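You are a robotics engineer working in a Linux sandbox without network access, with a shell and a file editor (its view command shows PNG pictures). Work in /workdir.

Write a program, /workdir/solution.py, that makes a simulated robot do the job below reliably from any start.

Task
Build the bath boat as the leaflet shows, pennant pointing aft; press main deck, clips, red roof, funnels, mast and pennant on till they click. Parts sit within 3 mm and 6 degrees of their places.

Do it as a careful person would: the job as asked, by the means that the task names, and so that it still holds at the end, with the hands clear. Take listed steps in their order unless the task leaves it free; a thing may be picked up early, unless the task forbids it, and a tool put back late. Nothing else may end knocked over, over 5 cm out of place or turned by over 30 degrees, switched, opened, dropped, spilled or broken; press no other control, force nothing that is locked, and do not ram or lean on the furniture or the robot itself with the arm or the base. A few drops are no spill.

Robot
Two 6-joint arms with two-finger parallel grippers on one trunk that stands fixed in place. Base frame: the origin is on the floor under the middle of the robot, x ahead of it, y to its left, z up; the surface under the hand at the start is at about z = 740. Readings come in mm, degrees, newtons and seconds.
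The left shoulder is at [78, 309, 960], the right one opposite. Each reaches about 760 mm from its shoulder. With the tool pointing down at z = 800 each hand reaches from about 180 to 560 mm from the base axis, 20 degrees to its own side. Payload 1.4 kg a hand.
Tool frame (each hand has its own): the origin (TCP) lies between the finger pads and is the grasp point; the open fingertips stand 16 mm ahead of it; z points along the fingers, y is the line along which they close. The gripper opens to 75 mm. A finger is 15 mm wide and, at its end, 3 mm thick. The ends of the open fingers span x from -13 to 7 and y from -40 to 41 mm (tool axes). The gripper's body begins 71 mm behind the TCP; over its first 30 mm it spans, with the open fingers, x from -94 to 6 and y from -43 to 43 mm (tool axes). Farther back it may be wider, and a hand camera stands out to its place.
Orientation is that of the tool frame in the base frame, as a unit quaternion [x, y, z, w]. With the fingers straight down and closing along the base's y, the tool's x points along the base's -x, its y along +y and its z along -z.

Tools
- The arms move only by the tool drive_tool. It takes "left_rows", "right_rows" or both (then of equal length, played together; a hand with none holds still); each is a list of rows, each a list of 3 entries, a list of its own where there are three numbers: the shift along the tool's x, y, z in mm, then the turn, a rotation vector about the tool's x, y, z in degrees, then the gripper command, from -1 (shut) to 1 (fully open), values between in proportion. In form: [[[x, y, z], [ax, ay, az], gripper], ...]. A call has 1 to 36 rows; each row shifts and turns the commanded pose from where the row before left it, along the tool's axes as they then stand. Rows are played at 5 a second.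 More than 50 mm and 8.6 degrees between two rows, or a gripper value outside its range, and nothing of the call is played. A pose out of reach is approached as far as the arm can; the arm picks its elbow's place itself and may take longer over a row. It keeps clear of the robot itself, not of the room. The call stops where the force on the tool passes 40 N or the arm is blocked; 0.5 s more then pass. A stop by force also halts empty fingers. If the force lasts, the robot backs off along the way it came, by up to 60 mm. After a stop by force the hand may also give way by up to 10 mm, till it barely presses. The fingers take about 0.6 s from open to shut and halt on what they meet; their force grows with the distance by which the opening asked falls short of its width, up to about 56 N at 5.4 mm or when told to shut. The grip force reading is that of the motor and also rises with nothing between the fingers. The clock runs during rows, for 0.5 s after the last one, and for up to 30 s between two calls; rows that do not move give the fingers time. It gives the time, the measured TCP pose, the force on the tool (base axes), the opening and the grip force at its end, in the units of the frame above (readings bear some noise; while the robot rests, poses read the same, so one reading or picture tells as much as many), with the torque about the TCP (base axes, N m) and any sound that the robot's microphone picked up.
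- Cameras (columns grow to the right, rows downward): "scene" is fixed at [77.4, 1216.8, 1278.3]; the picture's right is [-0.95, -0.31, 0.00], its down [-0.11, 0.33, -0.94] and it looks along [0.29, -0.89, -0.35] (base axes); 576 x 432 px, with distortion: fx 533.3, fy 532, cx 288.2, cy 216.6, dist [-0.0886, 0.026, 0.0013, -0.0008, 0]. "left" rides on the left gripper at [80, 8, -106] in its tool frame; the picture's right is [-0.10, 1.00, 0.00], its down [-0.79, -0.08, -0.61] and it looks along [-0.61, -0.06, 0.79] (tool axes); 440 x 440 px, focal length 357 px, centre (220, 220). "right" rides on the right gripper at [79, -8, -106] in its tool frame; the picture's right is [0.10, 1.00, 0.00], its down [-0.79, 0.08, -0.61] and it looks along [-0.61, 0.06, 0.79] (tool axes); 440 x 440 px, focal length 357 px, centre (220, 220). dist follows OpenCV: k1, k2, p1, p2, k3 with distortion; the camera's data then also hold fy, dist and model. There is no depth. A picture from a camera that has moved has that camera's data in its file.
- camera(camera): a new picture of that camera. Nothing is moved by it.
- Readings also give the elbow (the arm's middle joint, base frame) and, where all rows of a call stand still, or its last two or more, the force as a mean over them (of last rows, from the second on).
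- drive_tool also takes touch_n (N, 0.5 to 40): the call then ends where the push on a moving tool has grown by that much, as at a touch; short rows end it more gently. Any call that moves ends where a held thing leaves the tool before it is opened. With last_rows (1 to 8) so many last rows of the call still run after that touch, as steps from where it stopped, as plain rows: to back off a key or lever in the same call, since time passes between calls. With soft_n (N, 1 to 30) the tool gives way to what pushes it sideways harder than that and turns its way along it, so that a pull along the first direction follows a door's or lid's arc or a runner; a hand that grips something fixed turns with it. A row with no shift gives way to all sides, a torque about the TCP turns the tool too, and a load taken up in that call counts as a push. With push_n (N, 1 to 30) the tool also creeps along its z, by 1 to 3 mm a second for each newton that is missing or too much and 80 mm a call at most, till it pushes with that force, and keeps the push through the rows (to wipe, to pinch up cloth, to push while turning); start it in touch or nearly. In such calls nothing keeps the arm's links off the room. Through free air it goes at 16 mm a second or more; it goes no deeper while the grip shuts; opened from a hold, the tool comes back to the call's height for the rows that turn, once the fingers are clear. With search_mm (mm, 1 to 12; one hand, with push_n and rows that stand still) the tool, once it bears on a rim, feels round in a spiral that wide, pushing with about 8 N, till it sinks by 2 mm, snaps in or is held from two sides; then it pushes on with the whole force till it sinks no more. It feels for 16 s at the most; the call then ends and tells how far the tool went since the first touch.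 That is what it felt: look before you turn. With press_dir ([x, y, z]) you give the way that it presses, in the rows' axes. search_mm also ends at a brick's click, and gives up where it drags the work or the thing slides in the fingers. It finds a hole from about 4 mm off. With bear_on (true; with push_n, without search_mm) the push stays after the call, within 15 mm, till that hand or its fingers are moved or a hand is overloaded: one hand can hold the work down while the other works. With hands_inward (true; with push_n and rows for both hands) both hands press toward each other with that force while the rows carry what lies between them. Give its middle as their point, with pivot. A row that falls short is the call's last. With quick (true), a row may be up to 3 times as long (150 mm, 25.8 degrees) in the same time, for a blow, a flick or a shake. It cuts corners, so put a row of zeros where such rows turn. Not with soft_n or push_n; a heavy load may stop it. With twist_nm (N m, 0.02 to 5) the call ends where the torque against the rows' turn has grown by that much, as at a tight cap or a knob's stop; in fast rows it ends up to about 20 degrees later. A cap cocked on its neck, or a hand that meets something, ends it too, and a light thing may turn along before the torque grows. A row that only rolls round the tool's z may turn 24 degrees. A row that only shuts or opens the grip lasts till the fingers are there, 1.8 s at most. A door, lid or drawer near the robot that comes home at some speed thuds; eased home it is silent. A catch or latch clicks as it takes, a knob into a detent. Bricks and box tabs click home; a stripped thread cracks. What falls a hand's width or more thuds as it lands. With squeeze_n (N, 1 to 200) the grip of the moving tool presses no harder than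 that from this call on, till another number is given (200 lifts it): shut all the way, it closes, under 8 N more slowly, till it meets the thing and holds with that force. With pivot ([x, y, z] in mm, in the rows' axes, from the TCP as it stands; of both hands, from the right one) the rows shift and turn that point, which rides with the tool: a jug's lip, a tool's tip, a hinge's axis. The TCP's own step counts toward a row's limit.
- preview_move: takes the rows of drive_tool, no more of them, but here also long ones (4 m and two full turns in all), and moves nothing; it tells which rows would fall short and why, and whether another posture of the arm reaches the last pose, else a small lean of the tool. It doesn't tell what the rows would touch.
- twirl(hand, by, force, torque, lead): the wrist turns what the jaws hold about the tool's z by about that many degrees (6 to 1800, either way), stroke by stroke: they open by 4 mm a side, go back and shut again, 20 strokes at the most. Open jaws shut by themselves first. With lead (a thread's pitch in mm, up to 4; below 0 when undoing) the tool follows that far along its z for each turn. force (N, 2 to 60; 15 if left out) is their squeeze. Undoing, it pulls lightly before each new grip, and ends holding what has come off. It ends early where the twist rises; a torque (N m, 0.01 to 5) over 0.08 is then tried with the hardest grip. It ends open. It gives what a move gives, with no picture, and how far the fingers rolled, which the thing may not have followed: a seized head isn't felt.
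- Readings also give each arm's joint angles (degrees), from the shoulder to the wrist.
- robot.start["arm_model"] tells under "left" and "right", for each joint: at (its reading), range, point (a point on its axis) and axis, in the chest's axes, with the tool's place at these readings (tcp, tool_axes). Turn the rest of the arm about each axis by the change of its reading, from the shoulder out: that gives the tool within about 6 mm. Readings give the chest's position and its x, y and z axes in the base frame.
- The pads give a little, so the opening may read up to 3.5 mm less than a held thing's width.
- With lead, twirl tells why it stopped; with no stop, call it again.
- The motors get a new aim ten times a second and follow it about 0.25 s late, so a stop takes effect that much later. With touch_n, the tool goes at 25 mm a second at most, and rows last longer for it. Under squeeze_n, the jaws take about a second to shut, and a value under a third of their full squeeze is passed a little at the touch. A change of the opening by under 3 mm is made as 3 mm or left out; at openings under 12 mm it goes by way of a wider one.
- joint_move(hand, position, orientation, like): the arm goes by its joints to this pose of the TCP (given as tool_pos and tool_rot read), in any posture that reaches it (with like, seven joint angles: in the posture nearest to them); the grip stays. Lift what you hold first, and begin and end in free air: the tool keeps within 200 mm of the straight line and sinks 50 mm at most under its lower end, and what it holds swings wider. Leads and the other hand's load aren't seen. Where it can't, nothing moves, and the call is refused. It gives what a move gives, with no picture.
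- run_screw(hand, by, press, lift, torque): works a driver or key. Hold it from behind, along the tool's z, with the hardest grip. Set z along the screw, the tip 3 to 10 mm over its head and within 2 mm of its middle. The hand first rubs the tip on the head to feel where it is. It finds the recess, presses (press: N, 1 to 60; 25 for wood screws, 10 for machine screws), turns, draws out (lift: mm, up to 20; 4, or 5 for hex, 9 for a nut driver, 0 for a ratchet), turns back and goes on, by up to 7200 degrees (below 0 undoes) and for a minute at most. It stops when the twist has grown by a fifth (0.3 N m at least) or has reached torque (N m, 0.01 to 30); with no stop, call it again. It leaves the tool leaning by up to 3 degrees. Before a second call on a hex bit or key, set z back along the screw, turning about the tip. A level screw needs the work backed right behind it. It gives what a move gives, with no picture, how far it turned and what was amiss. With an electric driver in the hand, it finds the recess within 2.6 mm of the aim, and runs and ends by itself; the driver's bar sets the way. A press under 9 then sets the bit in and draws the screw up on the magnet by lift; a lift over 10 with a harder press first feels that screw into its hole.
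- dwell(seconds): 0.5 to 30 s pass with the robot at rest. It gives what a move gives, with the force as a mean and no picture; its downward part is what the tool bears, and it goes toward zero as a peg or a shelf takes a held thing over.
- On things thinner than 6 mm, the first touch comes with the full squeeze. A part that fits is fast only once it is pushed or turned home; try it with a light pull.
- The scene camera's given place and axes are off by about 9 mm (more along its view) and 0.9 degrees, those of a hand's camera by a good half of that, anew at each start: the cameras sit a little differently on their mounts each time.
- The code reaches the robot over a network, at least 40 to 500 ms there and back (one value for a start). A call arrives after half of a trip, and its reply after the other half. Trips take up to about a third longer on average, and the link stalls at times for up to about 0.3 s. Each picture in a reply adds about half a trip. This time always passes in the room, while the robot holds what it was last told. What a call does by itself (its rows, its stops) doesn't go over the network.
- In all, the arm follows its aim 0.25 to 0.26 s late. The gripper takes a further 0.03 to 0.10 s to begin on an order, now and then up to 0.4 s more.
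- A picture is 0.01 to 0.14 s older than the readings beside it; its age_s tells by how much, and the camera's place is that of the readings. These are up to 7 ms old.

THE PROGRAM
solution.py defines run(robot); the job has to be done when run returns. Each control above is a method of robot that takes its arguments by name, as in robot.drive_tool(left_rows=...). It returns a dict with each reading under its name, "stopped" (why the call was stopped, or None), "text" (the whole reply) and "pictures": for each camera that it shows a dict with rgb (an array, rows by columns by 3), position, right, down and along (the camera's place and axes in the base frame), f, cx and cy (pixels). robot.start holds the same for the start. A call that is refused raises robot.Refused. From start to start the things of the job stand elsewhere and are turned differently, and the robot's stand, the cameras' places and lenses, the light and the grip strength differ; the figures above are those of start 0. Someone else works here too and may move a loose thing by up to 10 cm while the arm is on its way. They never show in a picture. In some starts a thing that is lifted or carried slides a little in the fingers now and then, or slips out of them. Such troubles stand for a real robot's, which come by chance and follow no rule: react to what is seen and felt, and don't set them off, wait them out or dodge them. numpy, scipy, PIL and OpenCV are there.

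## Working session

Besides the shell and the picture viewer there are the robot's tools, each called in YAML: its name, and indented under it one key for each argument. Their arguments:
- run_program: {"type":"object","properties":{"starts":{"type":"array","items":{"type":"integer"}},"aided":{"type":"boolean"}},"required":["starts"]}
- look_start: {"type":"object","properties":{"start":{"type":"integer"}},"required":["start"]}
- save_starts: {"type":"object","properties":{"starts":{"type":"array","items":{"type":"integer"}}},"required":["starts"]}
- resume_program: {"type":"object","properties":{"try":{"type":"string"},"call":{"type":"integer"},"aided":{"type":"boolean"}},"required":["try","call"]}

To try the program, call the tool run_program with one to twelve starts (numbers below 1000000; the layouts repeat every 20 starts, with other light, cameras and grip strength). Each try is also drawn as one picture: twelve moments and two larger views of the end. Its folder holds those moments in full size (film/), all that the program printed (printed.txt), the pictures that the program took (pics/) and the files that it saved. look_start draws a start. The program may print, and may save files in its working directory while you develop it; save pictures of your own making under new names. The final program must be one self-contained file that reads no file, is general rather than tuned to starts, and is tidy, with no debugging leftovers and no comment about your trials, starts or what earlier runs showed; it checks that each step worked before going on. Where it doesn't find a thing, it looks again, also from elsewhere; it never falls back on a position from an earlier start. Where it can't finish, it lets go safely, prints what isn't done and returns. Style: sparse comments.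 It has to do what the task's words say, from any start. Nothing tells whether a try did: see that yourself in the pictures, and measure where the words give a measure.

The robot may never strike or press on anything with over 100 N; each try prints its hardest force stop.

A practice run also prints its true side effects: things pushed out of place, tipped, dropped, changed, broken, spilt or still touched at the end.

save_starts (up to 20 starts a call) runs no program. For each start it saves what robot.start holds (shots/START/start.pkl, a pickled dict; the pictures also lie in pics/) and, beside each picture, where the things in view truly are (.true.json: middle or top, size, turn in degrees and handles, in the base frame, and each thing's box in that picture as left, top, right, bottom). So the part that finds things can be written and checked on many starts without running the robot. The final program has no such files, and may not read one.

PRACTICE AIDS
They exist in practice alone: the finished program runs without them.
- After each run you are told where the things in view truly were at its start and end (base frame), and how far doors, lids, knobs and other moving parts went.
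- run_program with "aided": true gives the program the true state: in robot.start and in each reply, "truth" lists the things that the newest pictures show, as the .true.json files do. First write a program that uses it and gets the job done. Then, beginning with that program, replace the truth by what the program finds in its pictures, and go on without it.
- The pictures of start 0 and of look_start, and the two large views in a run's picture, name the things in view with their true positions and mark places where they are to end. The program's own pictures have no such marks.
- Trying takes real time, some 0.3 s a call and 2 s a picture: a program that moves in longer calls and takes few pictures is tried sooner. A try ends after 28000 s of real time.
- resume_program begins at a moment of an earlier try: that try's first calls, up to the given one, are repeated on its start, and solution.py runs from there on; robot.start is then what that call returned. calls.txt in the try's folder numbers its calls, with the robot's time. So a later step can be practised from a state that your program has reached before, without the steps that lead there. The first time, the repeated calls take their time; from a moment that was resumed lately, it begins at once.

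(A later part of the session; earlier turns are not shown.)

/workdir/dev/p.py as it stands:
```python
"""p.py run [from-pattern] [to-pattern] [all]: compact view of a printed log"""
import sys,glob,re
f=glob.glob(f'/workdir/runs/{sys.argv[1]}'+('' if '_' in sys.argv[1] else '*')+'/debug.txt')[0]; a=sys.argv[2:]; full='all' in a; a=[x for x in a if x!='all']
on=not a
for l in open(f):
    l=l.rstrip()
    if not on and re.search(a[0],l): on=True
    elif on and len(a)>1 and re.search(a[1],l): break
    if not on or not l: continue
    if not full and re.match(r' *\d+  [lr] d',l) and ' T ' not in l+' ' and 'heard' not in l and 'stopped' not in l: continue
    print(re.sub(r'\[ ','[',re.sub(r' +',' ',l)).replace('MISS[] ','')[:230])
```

```bash
cd /workdir; cat src/plan.py; cat src/parts.py
```

```text
from world import *


PALM = np.array([[-94, -65, -200], [10, 65, -54]])
LENS = np.array([[-22, -22, -28], [22, 22, 4]])
SPARE_ROOM = ((490, 120), (490, 50), (490, -20), (540, 50), (300, 390), (300, -300))


def raised(T, by):
    return pose(p=(0, 0, by)) @ T


def facing(heading, pitch):
    return rot('z', heading) @ rot('y', -pitch) @ DOWN


def box_gap(points, low, high):
    return np.maximum(np.subtract(low, points), np.subtract(points, high)).max(1)


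def lowest(hand, T, opening=75, load=None):
    """Height of the lowest point of the gripper at pose T, and of its load."""
    corners = np.array([[5.1, 3, 16], [-2.7, 3, 16], [8, 4, 13], [-98, 24, -48], [10, 24, -54]]) + [0, opening / 2, 0]
    lens = apply(hand.mount, list(product(*LENS.T)))
    carried = [apply(load.local, load.shape.V)] if load else []
    return apply(T, np.vstack([corners, corners * [1, -1, 1], lens, *carried]))[:, 2].min()


def clearance(hand, T, points, opening, closed, floor):
    """Least distance to the points and to the floor, as the fingers at pose T close from one opening to another.

    What is far from the fingertips is known less well and counts as nearer."""
    bottom = lowest(hand, T, opening)
    p = apply(inv(T), points[(points[:, 2] > bottom - 30) & (np.abs(points - T[:3, 3]).max(1) < 180)])
    x, y, z = p[:, 0], np.abs(p[:, 1]), p[:, 2]
    far, outer = np.interp(z, FINGER[:, 0], FINGER[:, 2]), np.interp(z, FINGER[:, 0], FINGER[:, 4])
    slant = np.interp(z, (-46, -30), (0.4, 0.74))
    fingers = np.max([z - 16, x - 8.5, (far - x) * slant, closed / 2 - y, (y - opening / 2 - outer) * 0.95], 0)
    gaps = np.min([fingers, box_gap(p, *PALM), box_gap(apply(inv(hand.mount), p), *LENS)], 0)
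    return np.min(gaps - np.clip(0.07 * (norm(p - FINGERTIP) - 40), 0, 4), initial=bottom - floor)


def floor_under(shape, T):
    return np.clip(apply(T, shape.V)[:, 2].min(), TABLE, TRAY)


def ceiling(world, way):
    """A height above all that stands near a way or might have been pushed onto it."""
    tops, spots = [TRAY + (50 if all(thing.trust for thing in world.things) else 90)], np.array(way)[:, :2, 3]
    for thing in world.known():
        if not isinstance(thing.parent, Hand) and norm(spots - thing.centre[:2]).min() < 170 + thing.shape.radius:
            tops.append(apply(thing.pose, thing.shape.V)[:, 2].max())
    return max(tops) + 12


def margin(hand, T):
    return posture(hand.side, hand.reading_for(T))[2]


def bearing(side, point):
    x, y = np.subtract(point[:2], BASES[side][:2])
    return np.degrees(np.arctan2(y, x))


def sweep(side, start, end):
    """Poses from one to the other, on an arc about the arm's base and without a turn past the wrist's stop."""
    base = BASES[side]

    def polar(T):
        x, y, z = T[:3, 3] - base
        heading = bearing(side, T[:3, 3])
        R = rot('z', -heading) @ T[:3, :3] @ DOWN
        lean = Rotation.from_matrix(R @ rot('z', -yaw_of(R))).as_rotvec(degrees=True)
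        return np.r_[np.hypot(x, y), z, heading, yaw_of(R), lean]

    def cartesian(q):
        R = Rotation.from_rotvec(q[4:], degrees=True).as_matrix() @ rot('z', q[3]) @ DOWN
        return at(*base, q[2]) @ pose(R, (q[0], 0, q[1]))

    a, b = polar(start), polar(end)
    n = int(max(norm(start[:3, 3] - end[:3, 3]) / 30, norm((b - a)[3:]) / 12)) + 1
    return [cartesian(a + (b - a) * k / n) for k in range(1, n + 1)]


def above(hand, T, height, load=None):
    """The pose, raised till hand and load are above a height and leaned about the fingertips as the arm needs."""
    tip, best = apply(T, FINGERTIP), (-np.inf, T)
    heading = rot('z', bearing(hand.side, tip))
    for lean in (0, 4, -4, 8, -8, 14, -14, 20, 28, 36, 45):
        R = heading @ rot('y', -lean) @ heading.T
        leaned = pose(R, tip - R @ tip) @ T
        leaned = raised(leaned, max(height - lowest(hand, leaned, hand.opening if load else 75, load), 0))
        best = max(best, (margin(hand, leaned), leaned), key=lambda option: option[0])
        if best[0] > 9:
            break
    return best[1]


def route(world, hand, goal, load=None):
    """Straight up, over everything, and down to the goal."""
    way = [hand.pose, *sweep(hand.side, hand.pose, goal)]
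    height = ceiling(world, way)
    path = [above(hand, T, height, load) for T in way]
    climb = [above(hand, raised(hand.pose, 30), TABLE, load)] if path[0][2, 3] > hand.pose[2, 3] + 40 else []
    return [*climb, *path, goal] if path[-1][2, 3] > goal[2, 3] + 3 else [*climb, *path[:-1], goal]


def viewpoint(world, hand, spot, distance, turn=0):
    """A pose from which a spot shows just below the fingers, or None."""
    for farther, pitch in product((0, 30, 60, 90), range(10, 50, 5)):
        R = facing(bearing(hand.side, spot) + turn, pitch)
        T = pose(R, spot - R @ apply(hand.mount, (distance + farther) * unit(np.array([0, -0.32, 1]))))
        if margin(hand, T) > 10 and lowest(hand, T) > ceiling(world, [T]):
            return T
    return None


def next_try(sight, lags):
    """Where to feel for a seat next.

    A picture is least sure along the line of sight. A part that stopped lower than its seat's rim is
    taken to be that much nearer on this line; the tries spiral round the place that follows from it."""
    if not lags:
        return np.zeros(3)
    along, k = unit(sight * [1, 1, 0]), len(lags) - 1
    middle = np.clip(np.median(lags) * norm(sight[:2]) / abs(sight[2]), -2.5, 2.5) * (0.6 if k else 1)
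    u, v, _ = np.sqrt(k) * rot('z', 137.5 * k + 42.5)[0]
    return (middle + 0.85 * u) * along + 0.5 * v * np.cross(UP, along)


def free_spots(world, thing):
    """The places on the bare table where a part would have the most room, the best first."""
    points = world.obstacles([thing])[::5, :2]
    spots = [np.array([x, y, TABLE]) for x, y in SPARE_ROOM]
    rooms = [min(norm(points - spot[:2]).min() - thing.shape.radius, 45) for spot in spots]
    return [spot for spot, room in zip(spots, rooms) if room > max(rooms) - 15]


class Grasp:
    """A hand's hold on a part, and the pose to which it can carry it."""

    def __init__(self, hand, hold, width, goal, cost, spin=0):
        self.hand, self.hold, self.width, self.goal, self.cost, self.spin = hand, hold, width, goal, cost, spin
        self.opening, self.reading, self.stopover = min(width + 14, 75) if width else 0, 0.0, False

    def resembles(self, other):
        return self.hand is other.hand and norm(untwist(inv(self.hold) @ other.hold)) < 12


def cheapest(world, thing, grasps, failed=(), pressing=False):
    """The best of the grasps that has room both where the thing is and where it is to go."""
    others = world.obstacles([thing]), world.obstacles([t for t in world.known() if t.rests_on(thing)])
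    best = None
    for grasp in sorted(grasps, key=lambda grasp: grasp.cost):
        if best and grasp.cost > best.cost:
            break
        hand, places = grasp.hand, (thing.pose, grasp.goal)
        room = min(margin(hand, raised(T @ grasp.hold, by)) for T in places for by in (0, 45))
        if room < 3:
            continue
        grasp.cost += 6 * (room < 8)
        if pressing and margin(hand, straining(hand.side, grasp.goal @ grasp.hold, grasp.goal[:3, 3], 30)) < 2:
            grasp.cost += 3
        gap = min(clearance(hand, raised(T @ grasp.hold, by), points, grasp.opening, grasp.width - 3,
                            floor_under(thing.shape, T)) + 5 * (by > 0)
                  for T, points in zip(places, others) for by in (0, 20))
        grasp.cost += 0.6 * max(6 - gap, 0) + 2 * sum(map(grasp.resembles, failed))
        if gap > 0.5 and (best is None or grasp.cost < best.cost):
            best = grasp
    return best


def grasps_to(goal, hands, thing, grips, spins=(0,), pressing=False):
    """Ways within reach to hold an upright thing and bring it to a goal, which may be turned by one of the spins."""
    for rank, (point, width, headings) in enumerate(grips):
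        for heading, pitch, hand in product(headings, (*range(-5, 50, 5), 32.5), hands):
            R = facing(heading, pitch)
            hold = pose(R, point - R @ (FINGERTIP if width else FINGER_END))
            room = posture(hand.side, thing.pose @ hold)[2]
            for spin in spins if room > 0 else ():
                T = goal @ at(yaw=spin) @ hold
                least = min(room, posture(hand.side, T)[2])
                if least > 0:
                    cost = min(rank, 1) + 3 * (rank > 2) + abs(pitch - 8) / 15 + 75 / (least + 4)
                    cost += 5 * bool(spin) + abs(spin) / 60 + 6 * (headings is AROUND and thing.kind in SYMMETRY)
                    cost += max(LEAST_PITCH.get(thing.kind, pitch) - pitch, 0) / 2
                    cost += pressing * 4 * np.abs(give(hand.side, T, goal[:3, 3])[3:]).sum()
                    yield Grasp(hand, hold, width, goal @ at(yaw=spin), cost, spin)


def turns_left(kind, down):
    """How many quarter turns between the fingers bring a part from this side onto its foot."""
    side = np.abs(down).argmax()
    if side == 2:
        return 2 * (down[2] > 0)
    return 1 if any(axis == 1 - side for *_, axis in TURNING_GRIPS.get(kind, ())) else 2


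def turning_holds(thing):
    """Holds from above on a tumbled part, with width and cost; the closing line should be one worth turning about."""
    kind, down = thing.kind, -thing.pose[2, :3]
    for point, width, axis in TURNING_GRIPS.get(kind, ()):
        frame = (rot('z', 90), np.eye(3), rot('x', 90))[axis]
        futile = min(turns_left(kind, sign * np.cross(frame[:, 1], down)) for sign in (1, -1)) >= turns_left(kind, down)
        for heading, pitch, depth in product(ACROSS, range(0, 360, 5), (4, 1)):
            R = frame @ facing(heading, pitch)
            if abs(down[axis]) < 0.5 and R[:, 2] @ down > 0.55:
                yield pose(R, point - R @ (FINGERTIP - depth * UP)), width, 10 * futile - depth / 3


def grasps_to_turn(spots, hands, thing):
    """Ways to turn a tumbled part about the line along which the fingers close, and let it down on the table.

    One that lies too awkwardly for this is first laid down unturned, with that line toward the arm."""
    shape, down, floor = thing.shape, -thing.pose[2, :3], floor_under(thing.shape, thing.pose)
    body = apply(thing.pose, shape.skin[::3])
    for (hold, width, awkward), hand in product(turning_holds(thing), hands):
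        T = thing.pose @ hold
        room = posture(hand.side, T)[2]
        if room < 8 or clearance(hand, T, body, width + 14, width + 3, floor) < 0.5:
            continue
        for pitch in range(-55, 80, 5):
            downs = [hold[:3, :3] @ -facing(0, pitch + error)[2] for error in (0, -5, 5)]
            sides = [shape.falls_on(d) for d in downs]
            left, fall = max(turns_left(thing.kind, side) for side in sides), np.degrees(norm(sides[0] - downs[0]))
            gains = fall < 35 and left < turns_left(thing.kind, down)
            elsewhere = [spot for spot in spots if norm(spot - thing.centre) > 60 and norm(downs[0] - down) < 0.05]
            cost = 20 * left + fall / 3 + awkward + 3 * abs(T[2, 0] - 0.2) + abs(pitch) / 30
            for spot, turn in product(spots if gains else elsewhere, (90, -90, 70, -70)):
                goal = shape.laid(facing(bearing(hand.side, spot) + turn, pitch) @ hold[:3, :3].T, spot)
                least = min(room, posture(hand.side, goal @ hold)[2])
                if least > 8 and lowest(hand, goal @ hold, width + 14) > TABLE + 1:
                    yield Grasp(hand, hold, width, goal, cost + 2 * (abs(turn) < 90) + 75 / (least + 4))
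from vis import *

TABLE, TRAY = 740.0, 744.6
LYING = pose(rot('x', 90))


def boat_outline(*starboard):
    half = np.array(starboard, float) * [1, -1]
    return np.vstack([half, half[::-1] * [1, -1]])


def inset(outline, by):
    n = unit(np.roll(outline, -1, 0) - outline)[:, ::-1] * [-1, 1]
    m = np.roll(n, 1, 0)
    return outline + by * (n + m) / (1 + (n * m).sum(1))[:, None]


def hull_shape():
    rim = boat_outline((-99.9, 55), (53.9, 55), (99, 44), (129, 25), (141, 8))
    walls = [(5.9, 0), (0, 33.8), (0, 44), (2.4, 44), (2.4, 33), (2.8, 32.5), (8.2, 5)]
    solids = [loft([level(inset(rim, by), z) for by, z in walls], ['red'] + ['white'] * 3 + ['red'] * 3)]
    for x, length, width in ((-53.8, 55.2, 43.2), (33, 71, 37.5)):
        solids.append(loft([level(rectangle(length - by, width - by, x), z)
                            for by, z in ((0, 5), (0, 11.8), (5.4, 11.8), (5.4, 5))], 'red', closed=True))
    for y in (40, -40):
        for aft, fore, top in ((-141.8, -132.8, 41.7), (-132.8, -123, 25.5), (-123, -99.9, 41.7)):
            solids.append(box(fore - aft, 10, 16.3, top, 'red', (aft + fore) / 2, y))
    return Shape(*solids)


def deck_shape():
    edge = boat_outline((-116.8, 50.8), (32.9, 50.8), (76.8, 40.1), (105.4, 21.9), (116.1, 6.7))
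    rings = [lathe([(14.4, 4.3), (14.4, 9.2), (11.8, 9.2), (11.8, 4.3)], 'tan', x, y, closed=True)
             for x, y in ((-98.2, 28.4), (-98.2, -28.4), (65, 0))]
    pegs = [lathe([(r, 4.3), (r, top)], 'tan', x, y, sides=16)
            for x, y, r, top in ((33, 28, 4.8, 15.4), (33, -28, 4.8, 15.4), (98, 0, 3.3, 14.5))]
    return Shape(loft([level(edge, 0), level(edge, 4.3)], 'tan'),
                 box(68.2, 41.2, 4.3, 19.7, 'tan', -32, bevel=1.3), *rings, *pegs)


def wheel_shape():
    return Shape(*[lathe([(21.9, z), (21.9, z + 3.2)], 'yellow', place=LYING, sides=32) for z in (-33, 29.8)],
                 *[box(3, 41.8, -29.8, 29.8, 'yellow', place=LYING @ at(yaw=a)) for a in (0, 60, 120)],
                 lathe([(4, -46.8), (4, 46.8)], 'steel', place=LYING, sides=12))


def sailor_shape(colour):
    return Shape(lathe([(10.8, 0), (11, 18), (10.6, 20.4), (5.8, 26.7)], colour),
                 lathe([(5.8, 26.7), (8.2, 29.9), (9.4, 38.7)], 'skin'),
                 lathe([(9.5, 38.7), (9.5, 41.2), (6, 44.2)], 'white'))


def house_shape(length, width, height, sill, lintel, side_panes, end_panes):
    """Panes are given as their width and the places of their middles."""
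    return Shape(hood(length, width, height, 3.3, height - 3.3, 'white', bevel=0.5),
                 *[box(side_panes[0], 1, sill, lintel, 'glass', x, s * (width / 2 - 0.4))
                   for x in side_panes[1] for s in (1, -1)],
                 *[box(1, end_panes[0], sill, lintel, 'glass', s * (length / 2 - 0.4), y)
                   for y in end_panes[1] for s in (1, -1)])


def stack(colour, *steps):
    bottoms = [0] + [top for _, top in steps]
    return [lathe([(r, z), (r, top)], colour) for (r, top), z in zip(steps, bottoms)]


SHAPES = {
    'hull': hull_shape(),
    'deck': deck_shape(),
    'wheel': wheel_shape(),
    'motor': Shape(box(48, 36, 0, 22.6, 'green', bevel=3), lathe([(11.5, 22.6), (11.5, 23.4)], 'white')),
    'ballast': Shape(box(61.4, 30.1, 0, 19.7, 'steel', bevel=1.5)),
    'clip': Shape(box(25.4, 11.9, 7.3, 17, 'black', bevel=1.2), box(7.8, 9.4, 0, 7.3, 'black')),
    'cabin': house_shape(76.6, 48.7, 30.9, 9.4, 22.6, (9.9, np.arange(-2, 3) * 13.75), (14.4, (-10.2, 10.2))),
    'sun deck': Shape(hood(83.4, 55.6, 12.2, 3, 6.2, 'blue', bevel=1),
                      box(27, 27, 12.2, 21.5, 'blue', 20.2, bevel=0.6), lathe([(6.7, 12.2), (6.7, 24.3)], 'blue', -21.8)),
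    'life ring': Shape(lathe([(13.8, 0), (16.3, 2.5), (16.3, 6.7), (13.8, 9.2), (10.2, 9.2), (7.7, 6.7),
                              (7.7, 2.5), (10.2, 0)], 'orange', closed=True)),
    'wheelhouse': house_shape(35.5, 35.5, 27, 9.2, 18.3, *[(9.8, (-6.9, 6.9))] * 2),
    'roof': Shape(hood(42.3, 42.3, 12, 3, 6.2, 'red', bevel=0.5)),
    'orange sailor': sailor_shape('orange'),
    'green sailor': sailor_shape('green'),
    'blue sailor': sailor_shape('blue'),
    'mast': Shape(*stack('brown', (7.8, 12.4), (5.8, 69.8), (3.2, 82.4))),
    'funnel': Shape(lathe([(10, 0), (10, 36), (10, 46), (10, 56)], ['yellow', 'red', 'yellow', 'yellow']),
                    lathe([(5.5, 56), (5.5, 65.4)], 'yellow')),
    'pennant': Shape(lathe([(7, 0), (7, 18.1), (5.1, 20.3)], 'pink'),
                     loft([level([[-6, 2.5], [-6, 19.2], [-33, 11.3]], z) for z in (-1.5, 1.5)], 'pink', place=LYING)),
    'crown': Shape(lathe([(12.3, 0), (12.3, 13.4), (6, 13.4), (6, 0)], 'black', closed=True)),
}

CRADLE = Shape(*[box(24, 12, -30, 12, 'tray', 0, y) for y in (40, -40)])

# Turns about the upright axis that leave a part looking the same; the parts not listed are round.
SYMMETRY = {'hull': 360, 'deck': 360, 'sun deck': 360, 'pennant': 360, 'wheelhouse': 90, 'roof': 90,
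            'wheel': 180, 'motor': 180, 'ballast': 180, 'clip': 180, 'cabin': 180}
LOOSE_ON_TOP = ('life ring', 'orange sailor', 'green sailor', 'blue sailor', 'crown')
SHOULDERED = ('deck', 'mast')  # held just above a shoulder, so that sliding fingers still press
STAND_HEIGHT = {'hull': TABLE, 'wheel': 774.4, 'clip': 747.0}

# The leaflet's steps: name, kind, what carries it, its place there, how deep it engages, whether it clicks.
Step = namedtuple('Step', 'name kind base place depth clicks')
STEPS = [Step(*step) for step in (
    ('motor', 'motor', 'hull', (-53.8, 0, 5), 7, False),
    ('ballast', 'ballast', 'hull', (33, 0, 5), 7, False),
    ('deck', 'deck', 'hull', (20.8, 0, 34.8), 9, True),
    ('wheel', 'wheel', 'hull', (-127.9, 0, 29.6), 17, False),
    ('port clip', 'clip', 'hull', (-127.9, 40, 34.5), 8.5, True),
    ('starboard clip', 'clip', 'hull', (-127.9, -40, 34.5), 8.5, True),
    ('cabin', 'cabin', 'deck', (-32, 0, 4.3), 16, False),
    ('sun deck', 'sun deck', 'cabin', (0, 0, 24.8), 6.2, False),
    ('life ring', 'life ring', 'sun deck', (-21.8, 0, 12.2), 12, False),
    ('wheelhouse', 'wheelhouse', 'sun deck', (20.2, 0, 12.2), 9.5, False),
    ('roof', 'roof', 'wheelhouse', (0, 0, 20.8), 6.2, True),
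    ('orange sailor', 'orange sailor', 'deck', (65, 0, 4.3), 4.9, False),
    ('green sailor', 'green sailor', 'deck', (-98.2, 28.4, 4.3), 4.9, False),
    ('blue sailor', 'blue sailor', 'deck', (-98.2, -28.4, 4.3), 4.9, False),
    ('port funnel', 'funnel', 'deck', (33, 28, 4.3), 11, True),
    ('starboard funnel', 'funnel', 'deck', (33, -28, 4.3), 11, True),
    ('mast', 'mast', 'deck', (98, 0, 4.3), 10, True),
    ('pennant', 'pennant', 'mast', (0, 0, 69.8), 12.5, True),
    ('port crown', 'crown', 'port funnel', (0, 0, 56), 9.5, False),
    ('starboard crown', 'crown', 'starboard funnel', (0, 0, 56), 9.5, False),
)]

# Ways to hold a part: where the fingertips go, the width there, and the headings of the hand in the part's frame.
ALONG, ACROSS, AROUND = (90, -90), (0, 180), tuple(range(-180, 180, 15))
GRIPS = {
    'hull': [((-98.6, 0, 33), 8, ALONG), ((-98.7, 0, 40.3), 2.4, ALONG),
             *[((x, y, 40.3), 2.4, ACROSS) for x in (0, -45) for y in (53.8, -53.8)]],
    'motor': [((0, 0, 10), 47.6, ALONG), ((0, 0, 10), 35.6, ACROSS)],
    'ballast': [((0, 0, 10), 61.4, ALONG), ((0, 0, 10), 30.1, ACROSS)],
    'deck': [((-32, 0, 8), 67.6, ALONG)],
    'wheel': [((0, 0, 10), 3, ALONG)],
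    'clip': [((0, y, z), 25.4, ALONG) for z, y in ((10, 0), (10, 3.5), (10, -3.5), (12.5, 5), (12.5, -5))],
    'cabin': [((0, 0, 13), 48.7, ACROSS)],
    'sun deck': [((20, 0, 15), 26.6, ALONG), ((0, 0, 4), 55.3, ACROSS), ((-21.8, 0, 16), 13.4, AROUND)],
    'life ring': [((0, 0, 2.8), 32.6, AROUND)],
    'wheelhouse': [((0, 0, 12), 35.5, ALONG + ACROSS)],
    'roof': [((0, 0, 3.5), 42.3, ALONG + ACROSS), *[((0, y, 4.5), 42.3, ALONG) for y in (7, -7)],
             *[((x, 0, 4.5), 42.3, ACROSS) for x in (7, -7)]],
    'mast': [((0, 0, z), 11.6, AROUND) for z in (15.5, 32, 48)],
    'funnel': [((0, 0, z), 20, AROUND) for z in (24, 38)],
    'pennant': [((0, 0, 4), 14, (0, 15, -15, 180, 165, -165))],
    'crown': [((0, 0, 3), 24.8, AROUND)],
    **{colour + ' sailor': [((0, 0, 9), 22, AROUND)] for colour in ('orange', 'green', 'blue')},
}

# Held so, a part cannot be fitted, only laid down elsewhere.
SHIFTING_GRIPS = {'deck': [((-12, 0, 8), 40.8, ACROSS)], 'clip': [((x, 0, 10), 11.9, ACROSS) for x in (0, 6, -6)]}
LEAST_PITCH = {'deck': 25}  # with the hand more upright, the part would hide its seat from the camera

# Ways to hold a part that has tumbled: the middle of the grip, its width, and the part's axis along which it closes.
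TURNING_GRIPS = {
    'motor': [((0, 0, 11), width, axis) for axis, width in enumerate((47.6, 35.6, 22.6))],
    'ballast': [((0, 0, 10), width, axis) for axis, width in enumerate((61.4, 30.1, 19.7))],
    'wheelhouse': [((0, 0, 13.5), width, axis) for axis, width in enumerate((35.5, 35.5, 27))],
    'roof': [((0, 0, 6), width, axis) for axis, width in enumerate((42.3, 42.3, 12))],
    'clip': [((0, 0, 12), width, axis) for axis, width in enumerate((25.4, 11.9))],
    'cabin': [((0, 0, 15), 48.7, 1), *[((x, y, 15.4), 30.9, 2) for x in (28, -28) for y in (14, -14)]],
    'sun deck': [((20, 0, 19.5), 26.6, 0), *[((x, 0, 6), 55.3, 1) for x in (0, 25, -25)],
                 *[((x, y, 6), 12.2, 2) for x in (34, -34) for y in (21, -21)]],
    'life ring': [((0, 0, 4.6), 32.6, 1)],
    'mast': [((0, 0, 40), 11.6, 1)],
    'funnel': [((0, 0, 32), 20, 1)],
    'pennant': [((0, 0, 9), 14, 1), ((0, 0, 10), 20.3, 2)],
    'crown': [((0, 0, 6.7), 24.8, 1)],
    **{colour + ' sailor': [((0, 0, 14), 22, 1)] for colour in ('orange', 'green', 'blue')},
}

FINGERTIP, FINGER_END = np.array([0.5, 0.0, 16.0]), np.array([3.2, 0.0, 16.0])
# Sections of a finger in the tool frame: z, near x, far x, inner y, outer y.
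FINGER = np.array([[-66, 8.8, -92, 3.0, 22.0], [-53, 8.8, -92, 2.8, 22.0], [-46, 8.8, -68, 2.6, 19.5],
                   [-36, 8.8, -49, 2.0, 15.2], [-24, 8.8, -39.4, 1.5, 10.2], [-12, 8.3, -28.4, 0.7, 6.1],
                   [-2, 8.4, -19.7, 0.1, 4.3], [6, 8.3, -12.7, -0.1, 3.0], [13, 8.0, -5.3, -0.2, 2.0],
                   [16, 5.1, -2.7, 0.1, 1.8]])


def gripper_shape(opening):
    fingers = [loft([level(np.array([[far, inner], [near, inner], [near, outer], [far, outer]])[::s] * [1, s]
                           + [0, s * opening / 2], z) for z, near, far, inner, outer in FINGER], 'finger')
               for s in (1, -1)]
    return Shape(*fingers, box(104, 150, -100, -64, 'finger', -42))
```

run_program:
  starts: [20,21,23,25,26,28,38,39]

```text
start 20: the program ran to its end; ended at 1148 s after 666 calls; force stops 0; side effects: none; picture: runs/064_start20/film.png
truly, at the start (base frame, mm): boat hull middle [522.0, 53.0, 762.0], turned -91.0 degrees; ballast weight middle [423.0, 450.0, 755.0], turned -90.0 degrees; clockwork motor middle [423.0, 365.0, 757.0], turned -90.0 degrees; paddle wheel middle [450.0, 272.0, 775.0], turned -90.0 degrees; saloon cabin middle [500.0, 450.0, 760.0], turned -90.0 degrees; sun deck middle [645.0, -170.0, 757.0], turned -90.0 degrees; wheelhouse middle [645.0, -265.0, 758.0], turned -90.0 degrees; life ring middle [570.0, -340.0, 749.0], turned -90.0 degrees; funnel crown middle [495.0, -150.0, 752.0], turned -90.0 degrees; funnel crown middle [495.0, -210.0, 752.0], turned -90.0 degrees; blue sailor middle [423.0, -330.0, 767.0], turned -90.0 degrees; green sailor middle [423.0, -160.0, 767.0], turned -90.0 degrees; orange sailor middle [423.0, -245.0, 767.0], turned -90.0 degrees; boat deck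 middle [627.0, 363.0, 755.0], turned -90.0 degrees; axle clip middle [530.0, 385.0, 756.0], turned -90.0 degrees; axle clip middle [530.0, 325.0, 756.0], turned -90.0 degrees
truly, at the end (base frame, mm): boat hull middle [359.0, 47.0, 762.0], turned -89.0 degrees; paddle wheel middle [357.0, 174.0, 770.0], turned -89.0 degrees; saloon cabin middle [359.0, 58.0, 794.0], turned -89.0 degrees; sun deck middle [360.0, 59.0, 816.0], turned -89.0 degrees; wheelhouse middle [361.0, 39.0, 829.0], turned -89.0 degrees; life ring middle [360.0, 81.0, 820.0], turned -89.0 degrees; funnel crown middle [387.0, -7.0, 842.0], turned -89.0 degrees; funnel crown middle [331.0, -8.0, 842.0], turned -89.0 degrees; blue sailor middle [329.0, 123.0, 801.0], turned -93.0 degrees; green sailor middle [386.0, 123.0, 801.0], turned -89.0 degrees; orange sailor middle [360.0, -40.0, 801.0], turned -89.0 degrees; boat deck middle [359.0, 26.0, 785.0], turned -89.0 degrees; axle clip middle [317.0, 174.0, 784.0], turned -89.0 degrees; axle clip middle [397.0, 175.0, 784.0], turned -89.0 degrees; wheelhouse roof middle [361.0, 39.0, 843.0], turned -89.0 degrees; funnel middle [332.0, -8.0, 812.0], turned -89.0 degrees
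332 slip wheelhouse [ 1.5  0.1  3.3 -0.1  1.  -0.3]
666 The boat is built.
named 21 calls 666 looks 191 real 1443 cpu 164

start 21: the program ran to its end; ended at 1194 s after 678 calls; force stops 0; side effects: none; picture: runs/064_start21/film.png
truly, at the start (base frame, mm): boat hull middle [532.0, 59.0, 762.0], turned -88.0 degrees; ballast weight middle [423.0, 450.0, 755.0], turned -90.0 degrees; clockwork motor middle [423.0, 365.0, 757.0], turned -90.0 degrees; paddle wheel middle [450.0, 272.0, 775.0], turned -90.0 degrees; saloon cabin middle [500.0, 450.0, 760.0], turned -90.0 degrees; sun deck middle [645.0, -170.0, 757.0], turned -90.0 degrees; wheelhouse middle [645.0, -265.0, 758.0], turned -90.0 degrees; life ring middle [570.0, -340.0, 749.0], turned -90.0 degrees; funnel crown middle [495.0, -150.0, 752.0], turned -90.0 degrees; funnel crown middle [495.0, -210.0, 752.0], turned -90.0 degrees; blue sailor middle [423.0, -330.0, 767.0], turned -90.0 degrees; green sailor middle [423.0, -160.0, 767.0], turned -90.0 degrees; orange sailor middle [423.0, -245.0, 767.0], turned -90.0 degrees; boat deck middle [627.0, 363.0, 755.0], turned -90.0 degrees; axle clip middle [530.0, 385.0, 756.0], turned -90.0 degrees; axle clip middle [530.0, 325.0, 756.0], turned -90.0 degrees
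truly, at the end (base frame, mm): boat hull middle [364.0, 44.0, 762.0], turned -89.0 degrees; paddle wheel middle [361.0, 171.0, 770.0], turned -89.0 degrees; saloon cabin middle [365.0, 54.0, 794.0], turned -89.0 degrees; sun deck middle [365.0, 55.0, 816.0], turned -89.0 degrees; wheelhouse middle [366.0, 35.0, 829.0], turned -89.0 degrees; life ring middle [365.0, 77.0, 820.0], turned -89.0 degrees; funnel crown middle [338.0, -11.0, 842.0], turned -89.0 degrees; funnel crown middle [393.0, -10.0, 842.0], turned -89.0 degrees; blue sailor middle [336.0, 120.0, 801.0], turned -89.0 degrees; green sailor middle [391.0, 121.0, 801.0], turned -89.0 degrees; orange sailor middle [366.0, -42.0, 801.0], turned -89.0 degrees; boat deck middle [365.0, 23.0, 785.0], turned -89.0 degrees; axle clip middle [401.0, 173.0, 784.0], turned -88.0 degrees; axle clip middle [321.0, 171.0, 784.0], turned -89.0 degrees; wheelhouse roof middle [366.0, 35.0, 843.0], turned -90.0 degrees; funnel middle [394.0, -10.0, 812.0], turned -91.0 degrees
104 moved ['deck 3[-28.1  -6.5   0.5]']
106 Trouble: the fingers missed the deck
678 The boat is built.
named 21 calls 678 looks 192 real 1510 cpu 159

start 23: the program ran to its end; ended at 916 s after 665 calls; force stops 0; side effects: none; picture: runs/064_start23/film.png
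truly, at the start (base frame, mm): boat hull middle [534.0, 57.0, 762.0], turned -90.0 degrees; ballast weight middle [423.0, 450.0, 755.0], turned -90.0 degrees; clockwork motor middle [423.0, 365.0, 757.0], turned -90.0 degrees; paddle wheel middle [450.0, 272.0, 775.0], turned -90.0 degrees; saloon cabin middle [500.0, 450.0, 760.0], turned -90.0 degrees; sun deck middle [645.0, -170.0, 757.0], turned -90.0 degrees; wheelhouse middle [645.0, -265.0, 758.0], turned -90.0 degrees; life ring middle [570.0, -340.0, 749.0], turned -90.0 degrees; funnel crown middle [495.0, -150.0, 752.0], turned -90.0 degrees; funnel crown middle [495.0, -210.0, 752.0], turned -90.0 degrees; blue sailor middle [423.0, -330.0, 767.0], turned -90.0 degrees; green sailor middle [423.0, -160.0, 767.0], turned -90.0 degrees; orange sailor middle [423.0, -245.0, 767.0], turned -90.0 degrees; boat deck middle [627.0, 363.0, 755.0], turned -90.0 degrees; axle clip middle [530.0, 385.0, 756.0], turned -90.0 degrees; axle clip middle [530.0, 325.0, 756.0], turned -90.0 degrees
truly, at the end (base frame, mm): boat hull middle [363.0, 44.0, 762.0], turned -88.0 degrees; paddle wheel middle [358.0, 171.0, 770.0], turned -88.0 degrees; saloon cabin middle [363.0, 55.0, 794.0], turned -88.0 degrees; sun deck middle [364.0, 55.0, 816.0], turned -88.0 degrees; wheelhouse middle [365.0, 35.0, 829.0], turned -89.0 degrees; life ring middle [363.0, 77.0, 820.0], turned -92.0 degrees; funnel crown middle [337.0, -12.0, 842.0], turned -88.0 degrees; funnel crown middle [393.0, -10.0, 842.0], turned -88.0 degrees; blue sailor middle [333.0, 119.0, 801.0], turned -88.0 degrees; green sailor middle [389.0, 121.0, 801.0], turned -88.0 degrees; orange sailor middle [365.0, -43.0, 801.0], turned -88.0 degrees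; boat deck middle [363.0, 23.0, 785.0], turned -88.0 degrees; axle clip middle [399.0, 172.0, 784.0], turned -88.0 degrees; axle clip middle [319.0, 170.0, 784.0], turned -89.0 degrees; wheelhouse roof middle [365.0, 35.0, 843.0], turned -90.0 degrees; funnel middle [336.0, -11.0, 812.0], turned -88.0 degrees
665 The boat is built.
named 21 calls 665 looks 190 real 1243 cpu 179

start 25: the program ran to its end; ended at 1726 s after 809 calls; force stops 0; side effects: none; picture: runs/064_start25/film.png
truly, at the start (base frame, mm): boat hull middle [515.0, 51.0, 762.0], turned -92.0 degrees; ballast weight middle [423.0, 450.0, 755.0], turned -90.0 degrees; clockwork motor middle [423.0, 365.0, 757.0], turned -90.0 degrees; paddle wheel middle [450.0, 272.0, 775.0], turned -90.0 degrees; saloon cabin middle [500.0, 450.0, 760.0], turned -90.0 degrees; sun deck middle [645.0, -170.0, 757.0], turned -90.0 degrees; wheelhouse middle [645.0, -265.0, 758.0], turned -90.0 degrees; life ring middle [570.0, -340.0, 749.0], turned -90.0 degrees; funnel crown middle [495.0, -150.0, 752.0], turned -90.0 degrees; funnel crown middle [495.0, -210.0, 752.0], turned -90.0 degrees; blue sailor middle [423.0, -330.0, 767.0], turned -90.0 degrees; green sailor middle [423.0, -160.0, 767.0], turned -90.0 degrees; orange sailor middle [423.0, -245.0, 767.0], turned -90.0 degrees; boat deck middle [627.0, 363.0, 755.0], turned -90.0 degrees; axle clip middle [530.0, 385.0, 756.0], turned -90.0 degrees; axle clip middle [530.0, 325.0, 756.0], turned -90.0 degrees
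truly, at the end (base frame, mm): boat hull middle [368.0, 49.0, 762.0], turned -89.0 degrees; paddle wheel middle [367.0, 176.0, 770.0], turned -89.0 degrees; saloon cabin middle [369.0, 59.0, 794.0], turned -89.0 degrees; sun deck middle [369.0, 59.0, 816.0], turned -89.0 degrees; wheelhouse middle [370.0, 39.0, 829.0], turned -89.0 degrees; life ring middle [369.0, 82.0, 820.0], turned -112.0 degrees; funnel crown middle [341.0, -6.0, 842.0], turned -89.0 degrees; funnel crown middle [397.0, -6.0, 842.0], turned -89.0 degrees; blue sailor middle [340.0, 125.0, 801.0], turned -89.0 degrees; green sailor middle [396.0, 125.0, 801.0], turned -87.0 degrees; orange sailor middle [370.0, -38.0, 801.0], turned -89.0 degrees; boat deck middle [369.0, 28.0, 785.0], turned -89.0 degrees; axle clip middle [326.0, 175.0, 784.0], turned -89.0 degrees; axle clip middle [406.0, 177.0, 784.0], turned -88.0 degrees; wheelhouse roof middle [370.0, 39.0, 843.0], turned -89.0 degrees; funnel middle [397.0, -5.0, 812.0], turned -89.0 degrees
303 moved ['life ring 9[32.5 56.  -0. ]']
305 Trouble: the fingers missed the life ring
308 Trouble: there is no way to grip the life ring
310 Trouble: there is no way to grip the life ring
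344 Trouble: there is no way to grip the life ring
371 moved ['mast 17[ 6.7  6.6  5.7]']
675 moved ['mast 17[ 2.7 -8.1  2.1]']
677 moved ['mast 17[ 4.  -8.3  3.9]']
679 moved ['mast 17[ 2.  -8.   4.9]']
809 The boat is built.
named 21 calls 809 looks 225 real 2396 cpu 582

start 26: the program ran to its end; ended at 953 s after 632 calls; force stops 0; side effects: none; picture: runs/064_start26/film.png
truly, at the start (base frame, mm): boat hull middle [512.0, 48.0, 762.0], turned -91.0 degrees; ballast weight middle [428.0, 446.0, 755.0], turned -89.0 degrees; clockwork motor middle [429.0, 361.0, 757.0], turned -89.0 degrees; paddle wheel middle [457.0, 269.0, 775.0], turned -89.0 degrees; saloon cabin middle [505.0, 447.0, 760.0], turned -89.0 degrees; sun deck middle [658.0, -171.0, 757.0], turned -89.0 degrees; wheelhouse middle [659.0, -266.0, 758.0], turned -89.0 degrees; life ring middle [585.0, -342.0, 749.0], turned -89.0 degrees; funnel crown middle [508.0, -153.0, 752.0], turned -89.0 degrees; funnel crown middle [509.0, -213.0, 752.0], turned -89.0 degrees; blue sailor middle [438.0, -334.0, 767.0], turned -89.0 degrees; green sailor middle [436.0, -164.0, 767.0], turned -89.0 degrees; orange sailor middle [437.0, -249.0, 767.0], turned -89.0 degrees; boat deck middle [633.0, 362.0, 755.0], turned -89.0 degrees; axle clip middle [536.0, 382.0, 756.0], turned -89.0 degrees; axle clip middle [537.0, 322.0, 756.0], turned -89.0 degrees
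truly, at the end (base frame, mm): boat hull middle [365.0, 47.0, 762.0], turned -89.0 degrees; paddle wheel middle [364.0, 175.0, 770.0], turned -90.0 degrees; saloon cabin middle [366.0, 58.0, 794.0], turned -89.0 degrees; sun deck middle [366.0, 59.0, 816.0], turned -89.0 degrees; wheelhouse middle [367.0, 40.0, 829.0], turned -89.0 degrees; life ring middle [366.0, 81.0, 820.0], turned -102.0 degrees; funnel crown middle [338.0, -8.0, 842.0], turned -89.0 degrees; funnel crown middle [394.0, -7.0, 842.0], turned -88.0 degrees; blue sailor middle [337.0, 123.0, 801.0], turned -88.0 degrees; green sailor middle [393.0, 123.0, 801.0], turned -88.0 degrees; orange sailor middle [367.0, -39.0, 801.0], turned -88.0 degrees; boat deck middle [366.0, 26.0, 785.0], turned -89.0 degrees; axle clip middle [324.0, 174.0, 784.0], turned -89.0 degrees; axle clip middle [404.0, 175.0, 784.0], turned -88.0 degrees; wheelhouse roof middle [367.0, 40.0, 843.0], turned -90.0 degrees; funnel middle [394.0, -7.0, 812.0], turned -88.0 degrees
55 slip motor [ 0.1 -0.1 -0.   0.1  3.2 -0.2]
288 moved ['life ring 9[-43.   68.6  -0.1]']
288 Trouble: the life ring is not where it was
632 The boat is built.
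named 21 calls 632 looks 189 real 1270 cpu 170

start 28: the program ran to its end; ended at 950 s after 642 calls; force stops 0; side effects: none; picture: runs/064_start28/film.png
truly, at the start (base frame, mm): boat hull middle [532.0, 67.0, 762.0], turned -85.0 degrees; ballast weight middle [423.0, 450.0, 755.0], turned -90.0 degrees; clockwork motor middle [423.0, 365.0, 757.0], turned -90.0 degrees; paddle wheel middle [450.0, 272.0, 775.0], turned -90.0 degrees; saloon cabin middle [500.0, 450.0, 760.0], turned -90.0 degrees; sun deck middle [645.0, -170.0, 757.0], turned -90.0 degrees; wheelhouse middle [645.0, -265.0, 758.0], turned -90.0 degrees; life ring middle [570.0, -340.0, 749.0], turned -90.0 degrees; funnel crown middle [495.0, -150.0, 752.0], turned -90.0 degrees; funnel crown middle [495.0, -210.0, 752.0], turned -90.0 degrees; blue sailor middle [423.0, -330.0, 767.0], turned -90.0 degrees; green sailor middle [423.0, -160.0, 767.0], turned -90.0 degrees; orange sailor middle [423.0, -245.0, 767.0], turned -90.0 degrees; boat deck middle [627.0, 363.0, 755.0], turned -90.0 degrees; axle clip middle [530.0, 385.0, 756.0], turned -90.0 degrees; axle clip middle [530.0, 325.0, 756.0], turned -90.0 degrees
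truly, at the end (base frame, mm): boat hull middle [368.0, 44.0, 762.0], turned -90.0 degrees; paddle wheel middle [369.0, 171.0, 770.0], turned -90.0 degrees; saloon cabin middle [369.0, 55.0, 794.0], turned -90.0 degrees; sun deck middle [369.0, 55.0, 816.0], turned -90.0 degrees; wheelhouse middle [369.0, 36.0, 829.0], turned -90.0 degrees; life ring middle [369.0, 77.0, 820.0], turned -89.0 degrees; funnel crown middle [339.0, -11.0, 842.0], turned -91.0 degrees; funnel crown middle [395.0, -11.0, 842.0], turned -90.0 degrees; blue sailor middle [340.0, 120.0, 801.0], turned -91.0 degrees; green sailor middle [396.0, 120.0, 801.0], turned -88.0 degrees; orange sailor middle [368.0, -42.0, 801.0], turned -90.0 degrees; boat deck middle [368.0, 23.0, 785.0], turned -90.0 degrees; axle clip middle [408.0, 171.0, 784.0], turned -90.0 degrees; axle clip middle [328.0, 171.0, 784.0], turned -90.0 degrees; wheelhouse roof middle [369.0, 36.0, 843.0], turned -91.0 degrees; funnel middle [395.0, -11.0, 812.0], turned -90.0 degrees
642 The boat is built.
named 21 calls 642 looks 188 real 1256 cpu 168

start 38: the program ran to its end; ended at 1091 s after 688 calls; force stops 0; side effects: none; picture: runs/064_start38/film.png
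truly, at the start (base frame, mm): boat hull middle [514.0, 57.0, 762.0], turned -86.0 degrees; ballast weight middle [438.0, 450.0, 755.0], turned -91.0 degrees; clockwork motor middle [437.0, 365.0, 757.0], turned -91.0 degrees; paddle wheel middle [463.0, 272.0, 775.0], turned -91.0 degrees; saloon cabin middle [515.0, 449.0, 760.0], turned -91.0 degrees; sun deck middle [653.0, -173.0, 757.0], turned -91.0 degrees; wheelhouse middle [652.0, -268.0, 758.0], turned -91.0 degrees; life ring middle [577.0, -342.0, 749.0], turned -91.0 degrees; funnel crown middle [504.0, -151.0, 752.0], turned -91.0 degrees; funnel crown middle [503.0, -211.0, 752.0], turned -91.0 degrees; blue sailor middle [429.0, -331.0, 767.0], turned -91.0 degrees; green sailor middle [431.0, -161.0, 767.0], turned -91.0 degrees; orange sailor middle [430.0, -246.0, 767.0], turned -91.0 degrees; boat deck middle [641.0, 361.0, 755.0], turned -91.0 degrees; axle clip middle [544.0, 383.0, 756.0], turned -91.0 degrees; axle clip middle [544.0, 323.0, 756.0], turned -91.0 degrees
truly, at the end (base frame, mm): boat hull middle [368.0, 46.0, 762.0], turned -89.0 degrees; paddle wheel middle [364.0, 173.0, 770.0], turned -89.0 degrees; saloon cabin middle [368.0, 56.0, 794.0], turned -89.0 degrees; sun deck middle [368.0, 56.0, 816.0], turned -89.0 degrees; wheelhouse middle [370.0, 37.0, 829.0], turned -89.0 degrees; life ring middle [368.0, 78.0, 820.0], turned -90.0 degrees; funnel crown middle [341.0, -10.0, 842.0], turned -89.0 degrees; funnel crown middle [397.0, -8.0, 842.0], turned -89.0 degrees; blue sailor middle [339.0, 121.0, 801.0], turned -90.0 degrees; green sailor middle [395.0, 123.0, 801.0], turned -88.0 degrees; orange sailor middle [369.0, -40.0, 801.0], turned -88.0 degrees;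 boat deck middle [368.0, 25.0, 785.0], turned -89.0 degrees; axle clip middle [405.0, 174.0, 784.0], turned -89.0 degrees; axle clip middle [325.0, 172.0, 784.0], turned -89.0 degrees; wheelhouse roof middle [370.0, 37.0, 843.0], turned -89.0 degrees; funnel middle [341.0, -10.0, 812.0], turned -88.0 degrees
688 The boat is built.
named 21 calls 688 looks 193 real 1402 cpu 153

start 39: the program ran to its end; ended at 1122 s after 707 calls; force stops 0; side effects: none; picture: runs/064_start39/film.png
truly, at the start (base frame, mm): boat hull middle [516.0, 52.0, 762.0], turned -90.0 degrees; clockwork motor middle [425.0, 363.0, 757.0], turned -89.0 degrees; paddle wheel middle [454.0, 271.0, 775.0], turned -89.0 degrees; saloon cabin middle [501.0, 449.0, 760.0], turned -89.0 degrees; sun deck middle [655.0, -168.0, 757.0], turned -89.0 degrees; wheelhouse middle [657.0, -263.0, 758.0], turned -89.0 degrees; life ring middle [583.0, -340.0, 749.0], turned -89.0 degrees; funnel crown middle [505.0, -151.0, 752.0], turned -89.0 degrees; funnel crown middle [506.0, -211.0, 752.0], turned -89.0 degrees; blue sailor middle [435.0, -332.0, 767.0], turned -89.0 degrees; green sailor middle [433.0, -162.0, 767.0], turned -89.0 degrees; orange sailor middle [434.0, -247.0, 767.0], turned -89.0 degrees; boat deck middle [630.0, 365.0, 755.0], turned -89.0 degrees; axle clip middle [532.0, 385.0, 756.0], turned -89.0 degrees; axle clip middle [533.0, 325.0, 756.0], turned -89.0 degrees; wheelhouse roof middle [658.0, -338.0, 751.0], turned -89.0 degrees
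truly, at the end (base frame, mm): boat hull middle [358.0, 49.0, 762.0], turned -90.0 degrees; paddle wheel middle [356.0, 177.0, 770.0], turned -90.0 degrees; saloon cabin middle [357.0, 60.0, 794.0], turned -90.0 degrees; sun deck middle [358.0, 60.0, 816.0], turned -90.0 degrees; wheelhouse middle [359.0, 40.0, 829.0], turned -90.0 degrees; life ring middle [358.0, 83.0, 820.0], turned -88.0 degrees; funnel crown middle [330.0, -5.0, 842.0], turned -89.0 degrees; funnel crown middle [386.0, -5.0, 842.0], turned -89.0 degrees; blue sailor middle [329.0, 126.0, 801.0], turned -89.0 degrees; green sailor middle [386.0, 126.0, 801.0], turned -89.0 degrees; orange sailor middle [358.0, -38.0, 801.0], turned -88.0 degrees; boat deck middle [358.0, 28.0, 785.0], turned -90.0 degrees; axle clip middle [317.0, 177.0, 784.0], turned -90.0 degrees; axle clip middle [397.0, 177.0, 784.0], turned -89.0 degrees; wheelhouse roof middle [359.0, 40.0, 843.0], turned -90.0 degrees; funnel middle [386.0, -5.0, 812.0], turned -89.0 degrees
707 The boat is built.
named 21 calls 707 looks 198 real 1445 cpu 196
```

```bash
cd /workdir; python3 dev/p.py 064_start25 "===== life ring" "===== wheelhouse" | cut -c1-260 | head -120
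```

```text
===== life ring call 295 t 456.8
 grasp life ring 9 right yaw -30 pitch 10 -> 10 spin 0 at [0. 0. 2.8] cost 5.8 thing [565.1 -338.5 744.5] -89.9 down [0. 0. -1.] 1.7s
 297 LOOK#83 r mast:65 wheel:87 roof:84 life:75 0.4s
 299 LOOK#84 r mast:70 wheel:77 roof:84 life:76 0.4s
 303 LOOK#86+ r mast:73 wheel:66 roof:86 penna:90 life:78 MOVED['life ring 9[32.5 56. -0. ]'] 1.6s
 304 r d[0.2 -0.1 -0.3] e F[-3 0 1] o47.0 T
!!!!! 305 Trouble: the fingers missed the life ring
===== life ring call 305 t 478.6
 grasp NONE life ring 9 [597.3 -282.5 744.5] [0. -0. -1.]
 grasp NONE life ring 9 [597.3 -282.5 744.5] [0. -0. -1.]
 grasp NONE life ring 9 [597.3 -282.5 744.5] [0. -0. -1.]
 grasp NONE life ring 9 [597.3 -282.5 744.5] [0. -0. -1.]
 grasp NONE life ring 9 [597.3 -282.5 744.5] [0. -0. -1.]
 grasp NONE life ring 9 [597.3 -282.5 744.5] [0. -0. -1.]
 grasp NONE life ring 9 [597.3 -282.5 744.5] [0. -0. -1.]
 308 LOOK#87 r funne:75 roof:91 wheel:88 mast:66 funne:41 life:68 0.5s
!!!!! 308 Trouble: there is no way to grip the life ring
===== life ring call 308 t 504.2
 grasp NONE life ring 9 [597.4 -282.6 744.5] [0. -0. -1.]
 grasp NONE life ring 9 [597.4 -282.6 744.5] [0. -0. -1.]
 grasp NONE life ring 9 [597.4 -282.6 744.5] [0. -0. -1.]
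 grasp NONE life ring 9 [597.4 -282.6 744.5] [0. -0. -1.]
 grasp NONE life ring 9 [597.4 -282.6 744.5] [0. -0. -1.]
 grasp NONE life ring 9 [597.4 -282.6 744.5] [0. -0. -1.]
 grasp NONE life ring 9 [597.4 -282.6 744.5] [0. -0. -1.]
 310 LOOK#88 r roof:95 wheel:70 funne:75 funne:79 mast:59 crown:66 life:74 0.5s
!!!!! 310 Trouble: there is no way to grip the life ring
===== life ring call 310 t 528.7
 313 LOOK#89 l funne:89 funne:86 wheel:81 mast:89 roof:91 life:85 penna:86 crown:78 0.4s
 316 LOOK#90 r roof:81 wheel:80 funne:81 mast:70 funne:80 life:79 crown:92 penna:95 crown:91 0.4s
 318 LOOK#91 r wheel:89 funne:81 roof:90 mast:68 penna:85 life:68 0.4s
 VERDICT life ring 9 3 views 0.71 [598.6 -283.6 747.3] down [-0. -0. -1.] z [-0. 0. 1.] 14s
 grasp NONE life ring 9 [598.6 -283.7 742.7] [-0. -0. -1.]
 grasp NONE life ring 9 [598.6 -283.7 742.7] [-0. -0. -1.]
 grasp NONE life ring 9 [598.6 -283.7 742.7] [-0. -0. -1.]
 grasp NONE life ring 9 [598.6 -283.7 742.7] [-0. -0. -1.]
 grasp NONE life ring 9 [598.6 -283.7 742.7] [-0. -0. -1.]
 grasp NONE life ring 9 [598.6 -283.7 742.7] [-0. -0. -1.]
 grasp NONE life ring 9 [598.6 -283.7 742.7] [-0. -0. -1.]
 320 LOOK#92 r funne:74 roof:88 wheel:89 mast:65 life:71 0.4s
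 grasp mast 17 right yaw 60 pitch 32 -> 33 spin 0 at [0. 0. 15.5] cost 3.8 thing [564.6 -273.5 744.4] -89.9 down [-0. 0. -1.] 0.7s
 323 LOOK#93 r wheel:85 mast:65 roof:76 funne:76 life:81 crown:89 funne:83 crown:79 0.5s
 326 LOOK#94 r mast:86 penna:72 wheel:83 roof:70 funne:78 life:59 funne:89 crown:86 crown:80 0.4s
 330 LOOK#95 r mast:69 wheel:82 roof:76 funne:81 life:78 penna:92 funne:83 crown:87 crown:77 0.4s
 332 LOOK#96 r mast:69 hull:70 clip:77 deck:57 0.4s
 334 LOOK#97 r mast:71 hull:95 0.4s
 335 r d[-2.8 0.1 -6.3] e[-0.5 -0.6 -1.1] F[0 -1 0] o10.9 T
 336 r d[0.4 -0.6 -1.4] e[-0.2 -0.8 0.9] F[0 0 1] o10.9 T
 337 r d[0.3 0.1 -4.3] e[0.1 -0.8 -0.5] F[-1 -1 0] o10.9 T
 338 r d[-0.6 -0.3 -3.3] e[-0.5 -1. -0.7] F[1 1 0] o10.9 T
 339 r d[0.9 0.8 -1.5] e[0.4 -0.1 0.9] F[2 2 2] o10.9 T
 340 r d[0.8 0.4 -0.5] e[1.1 0.3 3.5] F[3 3 5] o10.9 T
 341 r d[0.8 1.4 -1.1] e[1.9 1.7 5.4] F[-4 -3 7] o10.9 T
 342 r d[0.6 0.4 -0.3] e[2.5 2.1 8.1] F[-5 -5 10] o10.9 T
 343 r d[-0.4 0.1 0.1] e F[2 2 0] o25.8 T
!!!!! 344 Trouble: there is no way to grip the life ring
===== life ring call 344 t 632.9
 grasp life ring 9 right yaw 30 pitch 20 -> 20 spin -30 at [0. 0. 2.8] cost 11.4 thing [598.2 -282.9 744.1] -90.0 down [-0. -0. -1.] 5.4s
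 347 LOOK#98 r roof:95 wheel:85 funne:80 funne:76 life:73 0.3s
 349 LOOK#99 r roof:96 funne:77 wheel:80 funne:72 life:77 0.4s
 352 LOOK#100 r funne:73 roof:90 wheel:79 life:68 funne:65 0.4s
 356 LOOK#101 r life:52 roof:96 funne:76 wheel:68 funne:80 0.4s
 358 LOOK#102 r life:67 hull:83 deck:69 sun:68 cabin:82 wheel:64 clip:57 clip:67 rel [-1.1 -1.6 42.9 -0.2 -0.4 -30.1] 1.4s
 360 LOOK#103 r life:54 hull:82 deck:70 sun:67 cabin:80 wheel:74 clip:57 clip:55 rel [1.3 -0.5 17.9 -0.2 -0.2 -30.4] 1.2s
 363 r d[-0. -0.5 -7.8] e[-0.3 -0.5 0.4] F[0 0 2] o31.0 T rel [0.8 0.2 6.7 0. -0.1 -30.5]
 364 r d[-0.3 0.1 -7. ] e[-0.5 -0.4 2.5] F[1 3 7] o31.0 T rel [0.7 -0. -0.3 0.1 -0.1 -30.4]
 365 LOOK#104 r life:47 hull:86 deck:70 sun:62 cabin:79 wheel:74 clip:59 clip:61 rel [0.8 0.1 -0.6 -0.3 -0. -30.3] 1.1s
 366 r d[-0. -0.2 0.3] e[-0.1 -0.3 0.9] F[0 0 3] o31.0 T rel [1. 0.1 -0.3 -0.2 0.1 -30.1]
 367 r d[0.7 0. -0.3] e F[0 1 2] o47.0 T
 371 LOOK#106+ r hull:82 deck:70 sun:45 cabin:64 wheel:76 life:48 clip:55 clip:59 mast:71 MOVED['mast 17[6.7 6.6 5.7]'] own[1.7 0.1 0. -0.1 0.3 0. ] 4.7s
 PLACED life ring [1.7 0.1 0. -0.1 0.3 0. ] click False hull [358.4 46.8 740.9] -88.9
```

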